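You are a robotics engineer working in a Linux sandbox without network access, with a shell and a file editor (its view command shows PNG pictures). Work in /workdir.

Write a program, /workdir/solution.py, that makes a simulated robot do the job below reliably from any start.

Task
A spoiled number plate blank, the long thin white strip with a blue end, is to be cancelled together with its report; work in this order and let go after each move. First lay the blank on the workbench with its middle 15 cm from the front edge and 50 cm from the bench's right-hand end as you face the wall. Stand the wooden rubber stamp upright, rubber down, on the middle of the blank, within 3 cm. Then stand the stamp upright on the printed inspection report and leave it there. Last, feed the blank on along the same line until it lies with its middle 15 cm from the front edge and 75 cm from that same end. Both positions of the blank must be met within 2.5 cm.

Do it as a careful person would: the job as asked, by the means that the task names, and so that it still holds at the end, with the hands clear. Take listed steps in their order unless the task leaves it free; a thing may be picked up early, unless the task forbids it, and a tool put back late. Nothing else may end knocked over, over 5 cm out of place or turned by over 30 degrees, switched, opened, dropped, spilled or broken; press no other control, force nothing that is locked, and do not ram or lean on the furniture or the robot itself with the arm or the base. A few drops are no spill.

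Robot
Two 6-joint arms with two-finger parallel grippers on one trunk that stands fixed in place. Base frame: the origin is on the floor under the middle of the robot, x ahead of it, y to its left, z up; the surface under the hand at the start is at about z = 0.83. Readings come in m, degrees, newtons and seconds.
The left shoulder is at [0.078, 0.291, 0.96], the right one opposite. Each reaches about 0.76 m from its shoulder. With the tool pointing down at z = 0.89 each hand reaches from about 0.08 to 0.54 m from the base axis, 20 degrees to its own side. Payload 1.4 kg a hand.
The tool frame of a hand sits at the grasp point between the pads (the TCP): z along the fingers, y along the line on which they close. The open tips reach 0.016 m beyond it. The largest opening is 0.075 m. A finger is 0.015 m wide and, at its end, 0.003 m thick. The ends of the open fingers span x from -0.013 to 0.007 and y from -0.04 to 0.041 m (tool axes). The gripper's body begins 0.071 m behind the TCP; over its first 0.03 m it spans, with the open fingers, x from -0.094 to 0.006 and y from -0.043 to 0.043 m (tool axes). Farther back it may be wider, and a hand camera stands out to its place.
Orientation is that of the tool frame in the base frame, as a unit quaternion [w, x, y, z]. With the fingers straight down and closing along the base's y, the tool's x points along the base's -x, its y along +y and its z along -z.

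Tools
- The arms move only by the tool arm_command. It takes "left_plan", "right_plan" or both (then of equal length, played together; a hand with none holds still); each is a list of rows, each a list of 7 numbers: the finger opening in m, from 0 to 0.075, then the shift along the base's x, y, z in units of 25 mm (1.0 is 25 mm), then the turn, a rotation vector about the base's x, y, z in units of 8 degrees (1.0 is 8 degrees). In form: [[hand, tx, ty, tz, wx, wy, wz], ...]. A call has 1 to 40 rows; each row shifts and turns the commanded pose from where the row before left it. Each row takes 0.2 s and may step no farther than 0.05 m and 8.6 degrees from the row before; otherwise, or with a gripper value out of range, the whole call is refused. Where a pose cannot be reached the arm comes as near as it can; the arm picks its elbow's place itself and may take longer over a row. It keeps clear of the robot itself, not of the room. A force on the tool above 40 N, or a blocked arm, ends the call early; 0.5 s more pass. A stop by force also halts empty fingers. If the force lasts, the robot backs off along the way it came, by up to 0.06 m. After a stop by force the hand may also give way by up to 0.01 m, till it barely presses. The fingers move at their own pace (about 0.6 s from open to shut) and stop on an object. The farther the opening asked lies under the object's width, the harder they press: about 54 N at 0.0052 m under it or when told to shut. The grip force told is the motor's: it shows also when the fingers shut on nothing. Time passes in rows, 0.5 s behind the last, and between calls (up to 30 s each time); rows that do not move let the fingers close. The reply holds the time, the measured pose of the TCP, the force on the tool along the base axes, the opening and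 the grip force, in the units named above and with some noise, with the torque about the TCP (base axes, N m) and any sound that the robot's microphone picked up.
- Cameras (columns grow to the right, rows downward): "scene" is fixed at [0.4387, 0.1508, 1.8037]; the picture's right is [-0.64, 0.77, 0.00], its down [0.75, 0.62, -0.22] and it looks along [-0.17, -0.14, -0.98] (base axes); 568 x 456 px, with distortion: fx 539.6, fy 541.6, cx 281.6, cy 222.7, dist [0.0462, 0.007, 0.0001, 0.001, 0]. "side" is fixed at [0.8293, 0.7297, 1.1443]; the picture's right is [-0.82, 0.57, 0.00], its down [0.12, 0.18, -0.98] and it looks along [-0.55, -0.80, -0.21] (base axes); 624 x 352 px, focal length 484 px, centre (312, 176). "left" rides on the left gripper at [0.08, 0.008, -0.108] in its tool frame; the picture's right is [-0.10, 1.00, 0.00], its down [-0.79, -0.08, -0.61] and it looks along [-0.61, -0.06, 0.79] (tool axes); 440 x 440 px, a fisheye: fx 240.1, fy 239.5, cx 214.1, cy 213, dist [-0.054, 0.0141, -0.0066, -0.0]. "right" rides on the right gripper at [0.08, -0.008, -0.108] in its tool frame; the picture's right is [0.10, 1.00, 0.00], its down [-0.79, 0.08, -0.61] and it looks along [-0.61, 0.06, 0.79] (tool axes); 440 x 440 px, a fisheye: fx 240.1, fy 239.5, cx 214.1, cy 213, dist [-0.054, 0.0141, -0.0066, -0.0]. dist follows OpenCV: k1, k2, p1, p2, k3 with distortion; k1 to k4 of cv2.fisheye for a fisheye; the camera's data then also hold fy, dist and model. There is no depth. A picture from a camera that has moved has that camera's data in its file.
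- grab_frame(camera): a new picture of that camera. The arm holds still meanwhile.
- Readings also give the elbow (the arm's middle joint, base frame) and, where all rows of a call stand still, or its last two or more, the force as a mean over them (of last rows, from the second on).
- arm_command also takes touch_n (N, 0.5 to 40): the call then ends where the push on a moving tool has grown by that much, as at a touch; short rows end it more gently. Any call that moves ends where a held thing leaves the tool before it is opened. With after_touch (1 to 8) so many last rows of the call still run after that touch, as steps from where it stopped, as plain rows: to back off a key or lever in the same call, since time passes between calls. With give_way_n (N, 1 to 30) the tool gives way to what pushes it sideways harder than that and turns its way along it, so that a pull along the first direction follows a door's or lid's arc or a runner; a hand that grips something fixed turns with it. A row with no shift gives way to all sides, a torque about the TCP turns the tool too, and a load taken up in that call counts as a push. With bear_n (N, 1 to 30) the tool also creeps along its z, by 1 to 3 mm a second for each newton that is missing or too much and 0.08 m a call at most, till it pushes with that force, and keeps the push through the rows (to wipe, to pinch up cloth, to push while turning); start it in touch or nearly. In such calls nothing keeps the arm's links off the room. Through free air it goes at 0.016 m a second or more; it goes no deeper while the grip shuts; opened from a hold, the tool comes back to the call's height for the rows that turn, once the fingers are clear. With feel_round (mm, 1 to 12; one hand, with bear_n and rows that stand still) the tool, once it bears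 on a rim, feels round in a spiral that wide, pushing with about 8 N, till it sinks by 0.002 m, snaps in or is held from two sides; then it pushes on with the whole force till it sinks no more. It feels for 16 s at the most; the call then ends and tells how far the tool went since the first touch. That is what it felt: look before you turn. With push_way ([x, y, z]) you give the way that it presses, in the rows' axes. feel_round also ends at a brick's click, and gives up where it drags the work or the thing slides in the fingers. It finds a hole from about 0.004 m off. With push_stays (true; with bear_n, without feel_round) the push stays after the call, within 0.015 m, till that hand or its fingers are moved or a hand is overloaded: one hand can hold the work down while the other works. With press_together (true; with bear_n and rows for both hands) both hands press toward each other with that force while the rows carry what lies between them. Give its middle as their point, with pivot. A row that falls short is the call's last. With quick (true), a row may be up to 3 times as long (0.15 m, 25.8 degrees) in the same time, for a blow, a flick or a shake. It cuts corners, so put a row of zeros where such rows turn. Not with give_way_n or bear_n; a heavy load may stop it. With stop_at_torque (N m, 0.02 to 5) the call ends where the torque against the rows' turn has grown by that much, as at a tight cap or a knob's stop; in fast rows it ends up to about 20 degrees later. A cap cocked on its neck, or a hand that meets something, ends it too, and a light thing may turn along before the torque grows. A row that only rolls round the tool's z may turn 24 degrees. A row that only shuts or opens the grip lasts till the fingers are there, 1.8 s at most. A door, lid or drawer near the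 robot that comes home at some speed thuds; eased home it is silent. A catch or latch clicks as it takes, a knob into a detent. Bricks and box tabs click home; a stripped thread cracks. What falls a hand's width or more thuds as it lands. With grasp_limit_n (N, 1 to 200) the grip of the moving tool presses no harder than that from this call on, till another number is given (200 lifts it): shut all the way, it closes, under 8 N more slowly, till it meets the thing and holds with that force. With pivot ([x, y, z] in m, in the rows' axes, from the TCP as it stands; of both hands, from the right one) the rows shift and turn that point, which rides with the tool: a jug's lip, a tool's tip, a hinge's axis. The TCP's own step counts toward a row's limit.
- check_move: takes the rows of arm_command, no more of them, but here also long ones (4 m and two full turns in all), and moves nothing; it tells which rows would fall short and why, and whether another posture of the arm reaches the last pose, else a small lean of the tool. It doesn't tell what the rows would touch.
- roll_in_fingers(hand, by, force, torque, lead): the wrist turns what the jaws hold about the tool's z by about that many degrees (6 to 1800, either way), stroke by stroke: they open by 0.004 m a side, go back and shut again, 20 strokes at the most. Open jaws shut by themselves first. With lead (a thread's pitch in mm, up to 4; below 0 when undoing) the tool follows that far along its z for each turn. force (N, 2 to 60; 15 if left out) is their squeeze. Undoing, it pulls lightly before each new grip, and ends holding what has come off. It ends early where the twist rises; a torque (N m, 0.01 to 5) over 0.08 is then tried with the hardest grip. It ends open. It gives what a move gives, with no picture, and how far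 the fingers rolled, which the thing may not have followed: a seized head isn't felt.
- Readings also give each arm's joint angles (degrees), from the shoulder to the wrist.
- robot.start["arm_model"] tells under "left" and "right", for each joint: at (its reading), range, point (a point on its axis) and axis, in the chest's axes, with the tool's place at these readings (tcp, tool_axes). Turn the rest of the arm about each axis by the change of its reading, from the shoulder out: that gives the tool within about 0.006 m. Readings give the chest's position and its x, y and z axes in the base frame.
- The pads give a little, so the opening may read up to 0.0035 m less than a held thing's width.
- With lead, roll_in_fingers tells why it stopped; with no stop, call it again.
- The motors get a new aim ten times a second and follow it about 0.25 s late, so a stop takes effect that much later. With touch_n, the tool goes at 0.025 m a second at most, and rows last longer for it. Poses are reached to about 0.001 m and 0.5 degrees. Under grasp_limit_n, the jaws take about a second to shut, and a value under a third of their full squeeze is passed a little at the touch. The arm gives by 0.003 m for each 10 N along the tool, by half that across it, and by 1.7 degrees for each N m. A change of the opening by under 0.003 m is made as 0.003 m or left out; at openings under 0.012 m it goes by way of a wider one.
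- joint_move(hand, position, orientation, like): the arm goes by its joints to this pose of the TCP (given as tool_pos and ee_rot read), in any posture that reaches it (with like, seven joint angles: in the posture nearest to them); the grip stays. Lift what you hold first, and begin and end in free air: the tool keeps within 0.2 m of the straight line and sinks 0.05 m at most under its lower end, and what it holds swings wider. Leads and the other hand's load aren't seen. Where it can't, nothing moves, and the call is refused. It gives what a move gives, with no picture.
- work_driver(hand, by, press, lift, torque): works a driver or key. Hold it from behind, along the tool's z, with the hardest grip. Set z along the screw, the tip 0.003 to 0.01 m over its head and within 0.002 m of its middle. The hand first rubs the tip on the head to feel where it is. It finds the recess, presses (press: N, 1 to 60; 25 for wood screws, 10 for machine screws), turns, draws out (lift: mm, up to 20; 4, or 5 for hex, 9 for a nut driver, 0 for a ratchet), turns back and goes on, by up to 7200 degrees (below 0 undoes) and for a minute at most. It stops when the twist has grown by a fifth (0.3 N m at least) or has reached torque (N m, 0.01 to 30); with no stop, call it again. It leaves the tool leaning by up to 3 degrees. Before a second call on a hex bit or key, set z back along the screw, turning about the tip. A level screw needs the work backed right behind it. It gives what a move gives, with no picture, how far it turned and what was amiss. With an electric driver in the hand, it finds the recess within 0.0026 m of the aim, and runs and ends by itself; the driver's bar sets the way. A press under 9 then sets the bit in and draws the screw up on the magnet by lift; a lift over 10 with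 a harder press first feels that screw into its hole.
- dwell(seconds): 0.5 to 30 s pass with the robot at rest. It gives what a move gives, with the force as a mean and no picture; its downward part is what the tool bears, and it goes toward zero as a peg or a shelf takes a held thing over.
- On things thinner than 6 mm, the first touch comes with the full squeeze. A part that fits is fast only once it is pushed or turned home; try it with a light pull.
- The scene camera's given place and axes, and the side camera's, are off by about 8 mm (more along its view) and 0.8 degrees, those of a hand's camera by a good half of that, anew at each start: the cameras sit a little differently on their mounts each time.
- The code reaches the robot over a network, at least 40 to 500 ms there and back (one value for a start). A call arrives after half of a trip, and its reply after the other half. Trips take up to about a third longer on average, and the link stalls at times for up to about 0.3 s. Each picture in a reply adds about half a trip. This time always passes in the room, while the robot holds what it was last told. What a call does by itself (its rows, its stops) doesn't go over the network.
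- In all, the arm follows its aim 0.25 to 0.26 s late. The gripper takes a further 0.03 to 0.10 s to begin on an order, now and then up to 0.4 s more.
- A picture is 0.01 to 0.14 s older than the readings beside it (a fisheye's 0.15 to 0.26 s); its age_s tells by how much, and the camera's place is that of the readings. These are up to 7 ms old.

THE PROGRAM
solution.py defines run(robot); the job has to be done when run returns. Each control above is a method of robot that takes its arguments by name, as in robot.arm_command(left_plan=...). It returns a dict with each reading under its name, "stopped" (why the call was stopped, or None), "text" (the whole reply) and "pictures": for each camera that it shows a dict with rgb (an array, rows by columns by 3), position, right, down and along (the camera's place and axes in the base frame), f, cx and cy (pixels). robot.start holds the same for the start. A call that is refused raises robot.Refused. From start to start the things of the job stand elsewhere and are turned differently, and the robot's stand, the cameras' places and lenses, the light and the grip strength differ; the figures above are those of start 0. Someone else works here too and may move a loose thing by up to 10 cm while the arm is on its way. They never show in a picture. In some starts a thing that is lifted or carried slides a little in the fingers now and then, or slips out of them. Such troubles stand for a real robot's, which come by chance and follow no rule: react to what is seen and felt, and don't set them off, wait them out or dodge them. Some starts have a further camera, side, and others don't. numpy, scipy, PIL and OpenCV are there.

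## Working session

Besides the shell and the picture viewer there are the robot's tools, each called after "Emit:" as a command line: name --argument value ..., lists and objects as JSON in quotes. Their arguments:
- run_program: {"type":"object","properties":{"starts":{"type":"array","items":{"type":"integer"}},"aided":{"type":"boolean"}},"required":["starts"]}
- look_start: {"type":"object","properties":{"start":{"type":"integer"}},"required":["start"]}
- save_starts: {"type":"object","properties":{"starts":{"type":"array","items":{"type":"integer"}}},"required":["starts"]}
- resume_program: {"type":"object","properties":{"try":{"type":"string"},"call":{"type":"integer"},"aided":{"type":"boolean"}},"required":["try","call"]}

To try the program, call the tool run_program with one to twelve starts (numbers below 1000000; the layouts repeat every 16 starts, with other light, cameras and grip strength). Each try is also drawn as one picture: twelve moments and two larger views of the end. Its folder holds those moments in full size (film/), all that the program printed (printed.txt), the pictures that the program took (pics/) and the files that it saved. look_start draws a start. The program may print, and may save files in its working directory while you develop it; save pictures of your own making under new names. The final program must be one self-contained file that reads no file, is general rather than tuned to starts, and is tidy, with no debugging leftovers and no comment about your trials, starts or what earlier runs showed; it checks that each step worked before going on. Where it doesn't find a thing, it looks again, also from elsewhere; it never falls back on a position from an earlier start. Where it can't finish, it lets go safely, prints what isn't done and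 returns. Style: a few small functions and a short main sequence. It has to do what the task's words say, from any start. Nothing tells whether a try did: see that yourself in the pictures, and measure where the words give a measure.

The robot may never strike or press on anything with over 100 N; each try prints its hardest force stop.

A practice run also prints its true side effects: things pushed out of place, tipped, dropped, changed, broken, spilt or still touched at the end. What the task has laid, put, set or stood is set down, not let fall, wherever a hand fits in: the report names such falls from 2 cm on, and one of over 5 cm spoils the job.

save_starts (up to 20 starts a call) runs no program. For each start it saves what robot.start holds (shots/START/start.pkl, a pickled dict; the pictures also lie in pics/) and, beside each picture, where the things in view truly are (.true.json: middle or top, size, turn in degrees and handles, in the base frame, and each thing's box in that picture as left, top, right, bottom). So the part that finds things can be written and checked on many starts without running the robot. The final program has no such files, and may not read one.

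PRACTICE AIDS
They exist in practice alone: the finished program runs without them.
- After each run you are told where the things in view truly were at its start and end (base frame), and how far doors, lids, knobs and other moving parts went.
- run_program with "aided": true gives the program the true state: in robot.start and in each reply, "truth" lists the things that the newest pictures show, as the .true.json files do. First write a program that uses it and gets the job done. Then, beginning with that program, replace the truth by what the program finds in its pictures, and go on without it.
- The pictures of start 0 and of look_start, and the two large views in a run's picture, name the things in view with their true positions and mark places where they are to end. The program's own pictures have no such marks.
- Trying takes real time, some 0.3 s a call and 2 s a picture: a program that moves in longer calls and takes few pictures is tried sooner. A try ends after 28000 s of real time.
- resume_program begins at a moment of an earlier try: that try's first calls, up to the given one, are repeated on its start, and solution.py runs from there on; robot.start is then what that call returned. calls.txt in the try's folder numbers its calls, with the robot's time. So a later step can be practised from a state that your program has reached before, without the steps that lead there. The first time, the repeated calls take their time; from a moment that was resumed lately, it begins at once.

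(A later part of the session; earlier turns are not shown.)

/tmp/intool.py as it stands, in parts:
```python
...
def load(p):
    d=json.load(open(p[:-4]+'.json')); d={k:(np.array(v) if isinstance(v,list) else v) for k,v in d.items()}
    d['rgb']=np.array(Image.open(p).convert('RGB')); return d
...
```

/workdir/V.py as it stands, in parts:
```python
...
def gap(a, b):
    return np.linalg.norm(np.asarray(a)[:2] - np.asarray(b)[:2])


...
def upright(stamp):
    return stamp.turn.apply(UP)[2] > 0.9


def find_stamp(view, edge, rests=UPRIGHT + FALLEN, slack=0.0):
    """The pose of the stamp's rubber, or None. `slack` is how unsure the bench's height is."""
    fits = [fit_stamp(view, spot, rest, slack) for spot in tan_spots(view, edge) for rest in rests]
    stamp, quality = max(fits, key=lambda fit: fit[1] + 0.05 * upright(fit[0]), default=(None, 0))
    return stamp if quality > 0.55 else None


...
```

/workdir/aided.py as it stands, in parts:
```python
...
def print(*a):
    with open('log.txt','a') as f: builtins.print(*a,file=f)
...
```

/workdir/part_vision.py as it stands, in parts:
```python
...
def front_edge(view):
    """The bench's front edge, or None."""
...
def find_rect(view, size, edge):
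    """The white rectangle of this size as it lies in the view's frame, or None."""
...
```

```bash
cd /workdir; cat /tmp/mid.py; ls runs | tail -20; cmp solution.py V.py && echo same
```

```text
import sys,glob,json,numpy as np
from PIL import Image
sys.path.insert(0,'/workdir')
import V
np.set_printoptions(suppress=True,precision=1)
# start: bench top xy, blank at start, blank at end
T={75:((.655,.1),(.369,-.077),(.445,.054)),76:((.655,.15),(.435,-.041),(.444,.106)),77:((.655,.15),(.416,.059),(.443,.104)),
78:((.705,.1),(.418,-.173),(.493,.045)),79:((.705,.1),(.472,-.108),(.489,.058)),80:((.655,.1),(.378,-.01),(.443,.055)),
81:((.705,.15),(.528,-.04),(.489,.099)),82:((.605,.1),(.391,-.062),(.391,.05)),83:((.655,.15),(.472,-.074),(.443,.099)),
84:((.655,.1),(.405,-.027),(.443,.051)),85:((.705,.1),(.494,-.041),(.49,.05)),86:((.705,.1),(.546,-.118),(.497,.058))}
def load(p):
    d=json.load(open(p[:-4]+'.json')); d={k:(np.array(v) if isinstance(v,list) else v) for k,v in d.items()}
    d['rgb']=np.array(Image.open(p).convert('RGB')); return V.View(d)
c=lambda p: complex(p[0],p[1])
for s,(top,b0,b1) in T.items():
    ps=sorted(glob.glob(f'runs/018_start{s}/pics/*_scene.png'))[1:]
    vs=[load(p) for p in ps]; edge=V.front_edge(vs[0])
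    bl=[V.find_rect(v,V.BLANK,edge) for v in vs]; rep=V.find_rect(vs[-1],V.REPORT,edge)
    meas=np.array([c(bl[0].centre),c(bl[-1].centre),c(rep.centre)]); true=np.array([c(b0),c(b1),c((top[0]+.025,top[1]-.22))])
    A=np.c_[meas,np.ones(3)]; k=np.linalg.lstsq(A,true,rcond=None)[0]; res=np.abs(A@k-true).max()
    g1=c((top[0]-.215,top[1]-.3)); g2=c((top[0]-.215,top[1]-.05))
    out=None; seq=[]
    for p,v,b in zip(ps,vs,bl):
        st=V.find_stamp(v,edge)
        if b is None or st is None: seq.append('?'); continue
        d=V.gap(st.place,b.centre)
        tag=('B' if d<.05 else 'R' if V.gap(st.place,rep.centre)<.1 else 's')+('' if V.upright(st) else '!')
        seq.append(tag)
        if d<.05 and out is None: out=(abs(k[0]*c(b.centre)+k[1]-g1)*1000,d*1000)
    print(s,'first place off %.0f mm, stamp off middle %.0f mm'%out,'| last place off %.0f mm'%(abs(c(b1)-g2)*1000),'| fit %.0f mm'%(res*1000),''.join(seq))
025_start24682
025_start36
025_start38
025_start43
025_start45
025_start49
025_start50
025_start64
026_start200
026_start201
026_start202
026_start203
026_start204
026_start205
026_start206
026_start207
026_start208
026_start209
026_start210
026_start211
same
```

```bash
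cd /workdir; python - <<'E'
import re
s=open('/tmp/mid.py').read()
T="T={200:((.705,.1),(.445,.06),(.494,.053)), 201:((.655,.15),(.402,.103),(.446,.101)), 202:((.655,.15),(.345,-.084),(.446,.104)), 203:((.655,.1),(.369,-.077),(.443,.051)), 204:((.655,.15),(.435,-.041),(.444,.106)), 205:((.655,.15),(.416,.059),(.44,.105)), 206:((.705,.1),(.418,-.173),(.491,.047)), 207:((.705,.1),(.472,-.108),(.487,.054)), 208:((.655,.1),(.378,-.01),(.446,.055)), 209:((.705,.15),(.528,-.04),(.494,.099)), 210:((.605,.1),(.391,-.062),(.392,.051)), 211:((.655,.15),(.472,-.074),(.442,.098))}\n"
a=s.index('T={'); b=s.index('def load')
s=s[:a]+T+s[b:]
s=s.replace('018_','026_')
open('/tmp/mid26.py','w').write(s)
E
python /tmp/mid26.py; for s in $(seq 200 211); do echo "== $s: $(wc -l < runs/026_start$s/calls.txt) calls; $(cat runs/026_start$s/printed.txt | tr '\n' '|')"; done; ls runs/026_start200
```

```text
200 first place off 10 mm, stamp off middle 21 mm | last place off 5 mm | fit 0 mm ssssssssssBBBBBBRRRRRRR
201 first place off 9 mm, stamp off middle 7 mm | last place off 6 mm | fit 0 mm ssssssssssBBBBRRRRRR
202 first place off 7 mm, stamp off middle 10 mm | last place off 7 mm | fit 1 mm ssssssssssBBBBRRRRRRR
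203 first place off 6 mm, stamp off middle 3 mm | last place off 3 mm | fit 1 mm ssssssssssBBBBRRRRRRR
204 first place off 5 mm, stamp off middle 6 mm | last place off 7 mm | fit 1 mm sssssssssBBBBRRRRRR
205 first place off 5 mm, stamp off middle 7 mm | last place off 5 mm | fit 0 mm ssssssssssBBBBRRRRRR
206 first place off 9 mm, stamp off middle 4 mm | last place off 3 mm | fit 0 mm sssssssssBBBBRRRRRR
207 first place off 10 mm, stamp off middle 1 mm | last place off 5 mm | fit 0 mm sssssssssBBBBRRRRRRR
208 first place off 6 mm, stamp off middle 6 mm | last place off 8 mm | fit 0 mm ssssssssssBBBBRRRRRR
209 first place off 5 mm, stamp off middle 7 mm | last place off 4 mm | fit 0 mm sssssssssBBBBRRRRRR
210 first place off 12 mm, stamp off middle 3 mm | last place off 2 mm | fit 0 mm ssssssssssBBBBRRRRRR
211 first place off 8 mm, stamp off middle 11 mm | last place off 3 mm | fit 1 mm sssssssssBBBBRRRRRR
== 200: 213 calls; Done.|
== 201: 166 calls; Done.|
== 202: 171 calls; Done.|
== 203: 196 calls; Done.|
== 204: 139 calls; Done.|
== 205: 162 calls; Done.|
== 206: 140 calls; Done.|
== 207: 179 calls; Done.|
== 208: 161 calls; Done.|
== 209: 145 calls; Done.|
== 210: 159 calls; Done.|
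== 211: 138 calls; Done.|
calls.txt
film
film.png
pics
printed.txt
solution.py
```

```bash
cd /workdir; cat runs/026_start200/calls.txt | awk '{print}' | sed -n 95,175p; ls runs/026_start200/pics | tr '\n' ' '
```

```text
95 141.6 s grab_frame
96 144.1 s arm_command
97 145.2 s arm_command
98 146.3 s arm_command
99 147.6 s arm_command
100 148.7 s arm_command
101 150.4 s arm_command
102 152.2 s arm_command
103 156.6 s arm_command
104 156.9 s grab_frame
105 157.7 s grab_frame
106 161.2 s arm_command
107 161.5 s grab_frame
108 163.3 s arm_command
109 163.7 s grab_frame
110 164.3 s check_move
111 166.1 s arm_command
112 167.1 s arm_command
113 167.5 s grab_frame
114 170.7 s arm_command
115 171.8 s arm_command
116 175.8 s arm_command
117 176.2 s grab_frame
118 176.8 s grab_frame
119 178.5 s arm_command
120 179.8 s arm_command
121 180.2 s grab_frame
122 182.1 s arm_command
123 183.4 s arm_command
124 184.5 s arm_command
125 185.6 s arm_command
126 187.5 s arm_command
127 189.0 s arm_command
128 190.1 s arm_command
129 191.6 s arm_command
130 193.5 s arm_command
131 194.6 s arm_command
132 197.3 s arm_command
133 197.7 s grab_frame
134 198.4 s grab_frame
135 199.7 s grab_frame
136 200.5 s grab_frame
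137 204.1 s arm_command
138 204.5 s grab_frame
139 206.5 s arm_command
140 206.9 s grab_frame
141 207.6 s check_move
142 209.7 s arm_command
143 210.8 s arm_command
144 211.2 s grab_frame
145 214.2 s arm_command
146 215.3 s arm_command
147 218.4 s arm_command
148 218.8 s grab_frame
149 219.4 s grab_frame
150 220.9 s arm_command
151 222.3 s arm_command
152 223.4 s arm_command
153 223.7 s grab_frame
154 225.9 s arm_command
155 226.2 s grab_frame
156 228.6 s arm_command
157 228.9 s grab_frame
158 231.3 s arm_command
159 231.6 s grab_frame
160 234.0 s arm_command
161 234.3 s grab_frame
162 236.7 s arm_command
163 237.8 s arm_command
164 238.8 s arm_command
165 240.6 s arm_command
166 242.0 s arm_command
167 243.1 s arm_command
168 244.6 s arm_command
169 246.5 s arm_command
170 247.6 s arm_command
171 251.3 s arm_command
172 251.7 s grab_frame
173 252.5 s grab_frame
174 253.7 s grab_frame
175 258.0 s arm_command
000_left.json 000_left.png 000_right.json 000_right.png 000_scene.json 000_scene.png 000_side.json 000_side.png 001_left.json 001_left.png 002_right.json 002_right.png 005_scene.json 005_scene.png 006_scene.json 006_scene.png 007_scene.json 007_scene.png 009_right.json 009_right.png 012_scene.json 012_scene.png 015_left.json 015_left.png 017_right.json 017_right.png 036_scene.json 036_scene.png 037_scene.json 037_scene.png 039_right.json 039_right.png 042_scene.json 042_scene.png 046_left.json 046_left.png 047_right.json 047_right.png 062_scene.json 062_scene.png 063_scene.json 063_scene.png 064_scene.json 064_scene.png 066_left.json 066_left.png 069_left.json 069_left.png 073_left.json 073_left.png 078_left.json 078_left.png 085_left.json 085_left.png 086_left.json 086_left.png 089_left.json 089_left.png 092_left.json 092_left.png 094_left.json 094_left.png 096_left.json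 096_left.png 099_left.json 099_left.png 101_left.json 101_left.png 104_left.json 104_left.png 106_left.json 106_left.png 108_left.json 108_left.png 111_left.json 111_left.png 113_left.json 113_left.png 115_left.json 115_left.png 126_scene.json 126_scene.png 127_scene.json 127_scene.png 129_right.json 129_right.png 131_right.json 131_right.png 136_right.json 136_right.png 141_right.json 141_right.png 142_right.json 142_right.png 145_right.json 145_right.png 159_scene.json 159_scene.png 160_scene.json 160_scene.png 161_scene.json 161_scene.png 162_scene.json 162_scene.png 164_right.json 164_right.png 166_right.json 166_right.png 170_right.json 170_right.png 175_right.json 175_right.png 176_right.json 176_right.png 181_right.json 181_right.png 183_right.json 183_right.png 185_right.json 185_right.png 187_right.json 187_right.png 189_right.json 189_right.png 202_scene.json 202_scene.png 203_scene.json 203_scene.png 204_scene.json 204_scene.png 207_left.json 207_left.png 208_right.json 208_right.png 224_scene.json 224_scene.png 227_left.json 227_left.png 228_right.json 228_right.png 244_scene.json 244_scene.png 245_scene.json 245_scene.png 246_scene.json 246_scene.png 
```

View /workdir/runs/026_start200/film.png

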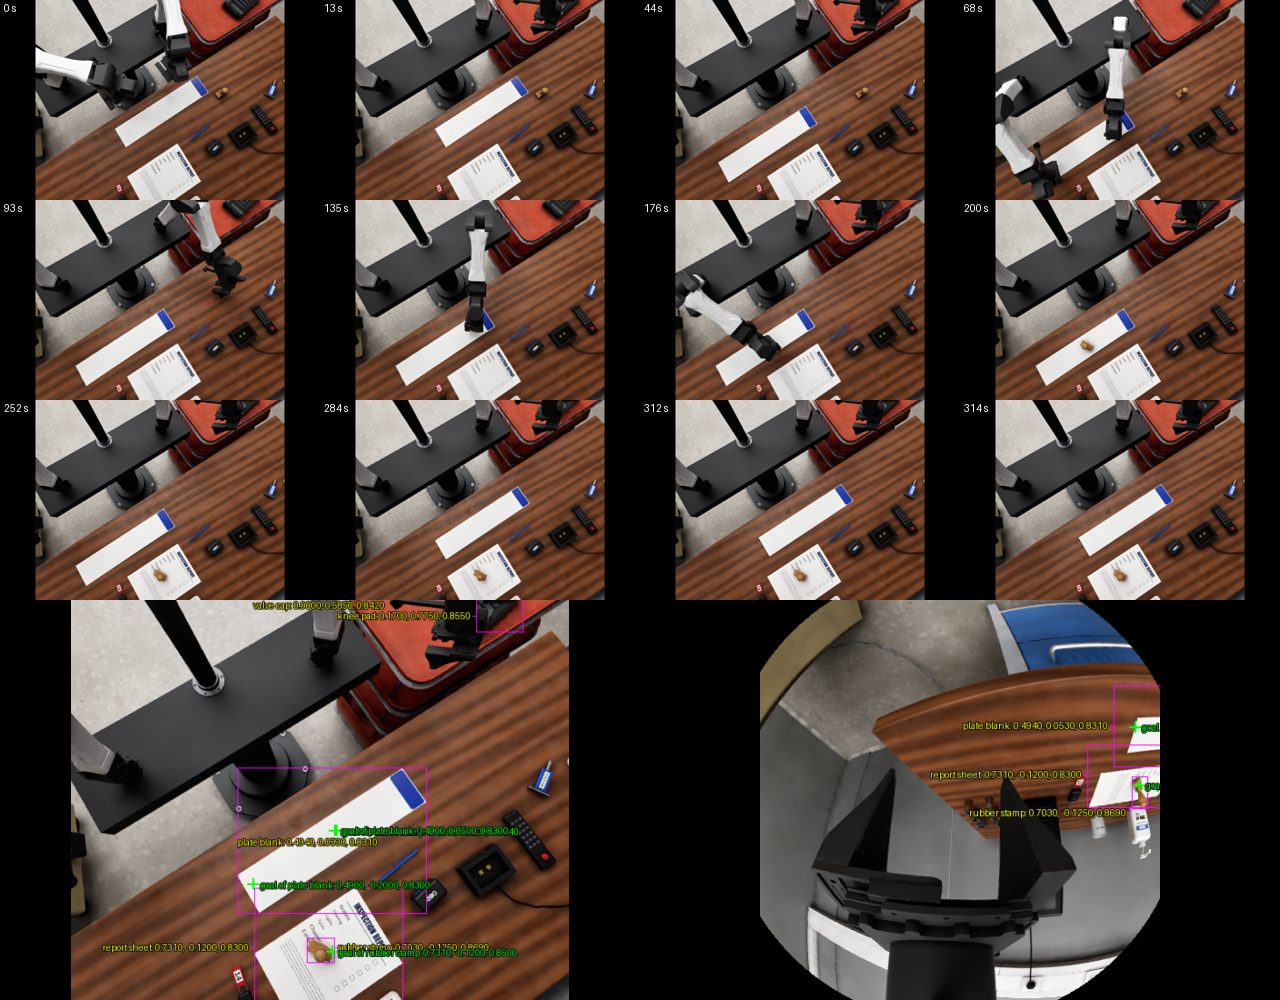

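```bash
cd /workdir; cat > /tmp/mid26b.py <<'E'
exec(open('/tmp/mid26.py').read().split('for s,(top')[0])
for s in (200,202,203,207):
    ps=sorted(glob.glob(f'runs/026_start{s}/pics/*_scene.png'))[1:]
    vs=[load(p) for p in ps]; edge=V.front_edge(vs[0])
    print('==',s)
    for p,v in zip(ps,vs):
        b=V.find_rect(v,V.BLANK,edge); st=V.find_stamp(v,edge)
        print(p[-13:], 'blank',np.round(np.array(b.centre[:2])*1000), 'stamp',np.round(np.array(st.place[:2])*1000),'gap %.0f'%(1000*V.gap(st.place,b.centre)), V.upright(st))
E
python /tmp/mid26b.py
```

```text
== 200
005_scene.png blank [457.  42.] stamp [549. 353.] gap 324 True
006_scene.png blank [457.  42.] stamp [550. 353.] gap 324 True
007_scene.png blank [457.  42.] stamp [550. 353.] gap 324 True
012_scene.png blank [457.  42.] stamp [549. 353.] gap 324 True
036_scene.png blank [ 499. -192.] stamp [549. 353.] gap 548 True
037_scene.png blank [ 499. -192.] stamp [549. 353.] gap 547 True
042_scene.png blank [ 499. -192.] stamp [549. 353.] gap 547 True
062_scene.png blank [ 505. -209.] stamp [549. 353.] gap 564 True
063_scene.png blank [ 505. -209.] stamp [549. 353.] gap 564 True
064_scene.png blank [ 505. -209.] stamp [549. 353.] gap 564 True
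126_scene.png blank [ 505. -209.] stamp [ 521. -196.] gap 21 True
127_scene.png blank [ 505. -209.] stamp [ 521. -196.] gap 21 True
159_scene.png blank [ 505. -210.] stamp [ 507. -206.] gap 4 True
160_scene.png blank [ 505. -209.] stamp [ 506. -206.] gap 4 True
161_scene.png blank [ 505. -209.] stamp [ 507. -206.] gap 4 True
162_scene.png blank [ 505. -209.] stamp [ 507. -206.] gap 4 True
202_scene.png blank [ 505. -209.] stamp [ 713. -143.] gap 219 True
203_scene.png blank [ 505. -209.] stamp [ 714. -143.] gap 220 True
204_scene.png blank [ 505. -209.] stamp [ 713. -142.] gap 219 True
224_scene.png blank [507.  14.] stamp [ 713. -143.] gap 258 True
244_scene.png blank [506.  35.] stamp [ 713. -142.] gap 273 True
245_scene.png blank [506.  35.] stamp [ 714. -143.] gap 274 True
246_scene.png blank [506.  35.] stamp [ 713. -143.] gap 274 True
== 202
004_scene.png blank [354. -84.] stamp [535. 191.] gap 329 True
005_scene.png blank [354. -84.] stamp [534. 191.] gap 329 True
006_scene.png blank [354. -84.] stamp [534. 191.] gap 329 True
010_scene.png blank [354. -84.] stamp [534. 191.] gap 329 True
020_scene.png blank [354. -84.] stamp [533. 190.] gap 328 True
051_scene.png blank [ 454. -147.] stamp [535. 191.] gap 347 True
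052_scene.png blank [ 454. -146.] stamp [534. 191.] gap 347 True
056_scene.png blank [ 454. -146.] stamp [534. 191.] gap 347 True
057_scene.png blank [ 454. -146.] stamp [534. 191.] gap 347 True
058_scene.png blank [ 454. -147.] stamp [534. 191.] gap 346 True
109_scene.png blank [ 454. -147.] stamp [ 462. -142.] gap 10 True
110_scene.png blank [ 454. -146.] stamp [ 462. -143.] gap 9 True
111_scene.png blank [ 454. -147.] stamp [ 462. -143.] gap 9 True
112_scene.png blank [ 454. -146.] stamp [ 462. -142.] gap 9 True
152_scene.png blank [ 454. -146.] stamp [685. -69.] gap 244 True
153_scene.png blank [ 454. -147.] stamp [685. -69.] gap 244 True
154_scene.png blank [ 454. -147.] stamp [685. -69.] gap 244 True
176_scene.png blank [450.  87.] stamp [685. -69.] gap 282 True
195_scene.png blank [454. 102.] stamp [685. -69.] gap 288 True
196_scene.png blank [454. 102.] stamp [685. -68.] gap 288 True
197_scene.png blank [454. 102.] stamp [686. -69.] gap 288 True
== 203
004_scene.png blank [369. -76.] stamp [639. 259.] gap 431 True
005_scene.png blank [369. -76.] stamp [639. 259.] gap 430 True
006_scene.png blank [369. -76.] stamp [640. 258.] gap 430 True
010_scene.png blank [369. -76.] stamp [639. 259.] gap 431 True
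038_scene.png blank [ 444. -185.] stamp [640. 258.] gap 484 True
039_scene.png blank [ 444. -185.] stamp [640. 259.] gap 485 True
043_scene.png blank [ 444. -185.] stamp [640. 258.] gap 484 True
071_scene.png blank [ 442. -196.] stamp [640. 258.] gap 495 True
072_scene.png blank [ 442. -196.] stamp [639. 259.] gap 495 True
073_scene.png blank [ 442. -196.] stamp [639. 259.] gap 496 True
134_scene.png blank [ 442. -196.] stamp [ 445. -196.] gap 3 True
135_scene.png blank [ 442. -196.] stamp [ 445. -197.] gap 3 True
136_scene.png blank [ 442. -196.] stamp [ 445. -197.] gap 3 True
137_scene.png blank [ 442. -196.] stamp [ 445. -197.] gap 3 True
178_scene.png blank [ 442. -196.] stamp [ 682. -122.] gap 251 True
179_scene.png blank [ 442. -196.] stamp [ 682. -122.] gap 251 True
180_scene.png blank [ 442. -196.] stamp [ 681. -123.] gap 250 True
199_scene.png blank [447.  38.] stamp [ 682. -122.] gap 284 True
223_scene.png blank [444.  52.] stamp [ 681. -122.] gap 294 True
224_scene.png blank [444.  51.] stamp [ 681. -122.] gap 294 True
225_scene.png blank [444.  52.] stamp [ 682. -123.] gap 295 True
== 207
004_scene.png blank [ 483. -107.] stamp [651. 295.] gap 435 True
005_scene.png blank [ 483. -107.] stamp [650. 295.] gap 435 True
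006_scene.png blank [ 483. -107.] stamp [650. 295.] gap 435 True
010_scene.png blank [ 483. -107.] stamp [650. 294.] gap 435 True
031_scene.png blank [ 505. -190.] stamp [650. 295.] gap 506 True
032_scene.png blank [ 505. -190.] stamp [651. 295.] gap 506 True
036_scene.png blank [ 505. -190.] stamp [650. 295.] gap 506 True
037_scene.png blank [ 505. -190.] stamp [650. 295.] gap 506 True
038_scene.png blank [ 505. -190.] stamp [651. 294.] gap 506 True
100_scene.png blank [ 505. -190.] stamp [ 506. -189.] gap 1 True
101_scene.png blank [ 505. -190.] stamp [ 506. -190.] gap 1 True
102_scene.png blank [ 505. -190.] stamp [ 506. -189.] gap 1 True
103_scene.png blank [ 505. -190.] stamp [ 506. -189.] gap 1 True
156_scene.png blank [ 505. -190.] stamp [ 722. -124.] gap 227 True
157_scene.png blank [ 505. -190.] stamp [ 721. -124.] gap 226 True
158_scene.png blank [ 505. -190.] stamp [ 721. -125.] gap 226 True
179_scene.png blank [509.  42.] stamp [ 721. -124.] gap 269 True
202_scene.png blank [499.  54.] stamp [ 721. -125.] gap 285 True
203_scene.png blank [499.  54.] stamp [ 722. -124.] gap 285 True
204_scene.png blank [499.  54.] stamp [ 721. -125.] gap 285 True
```

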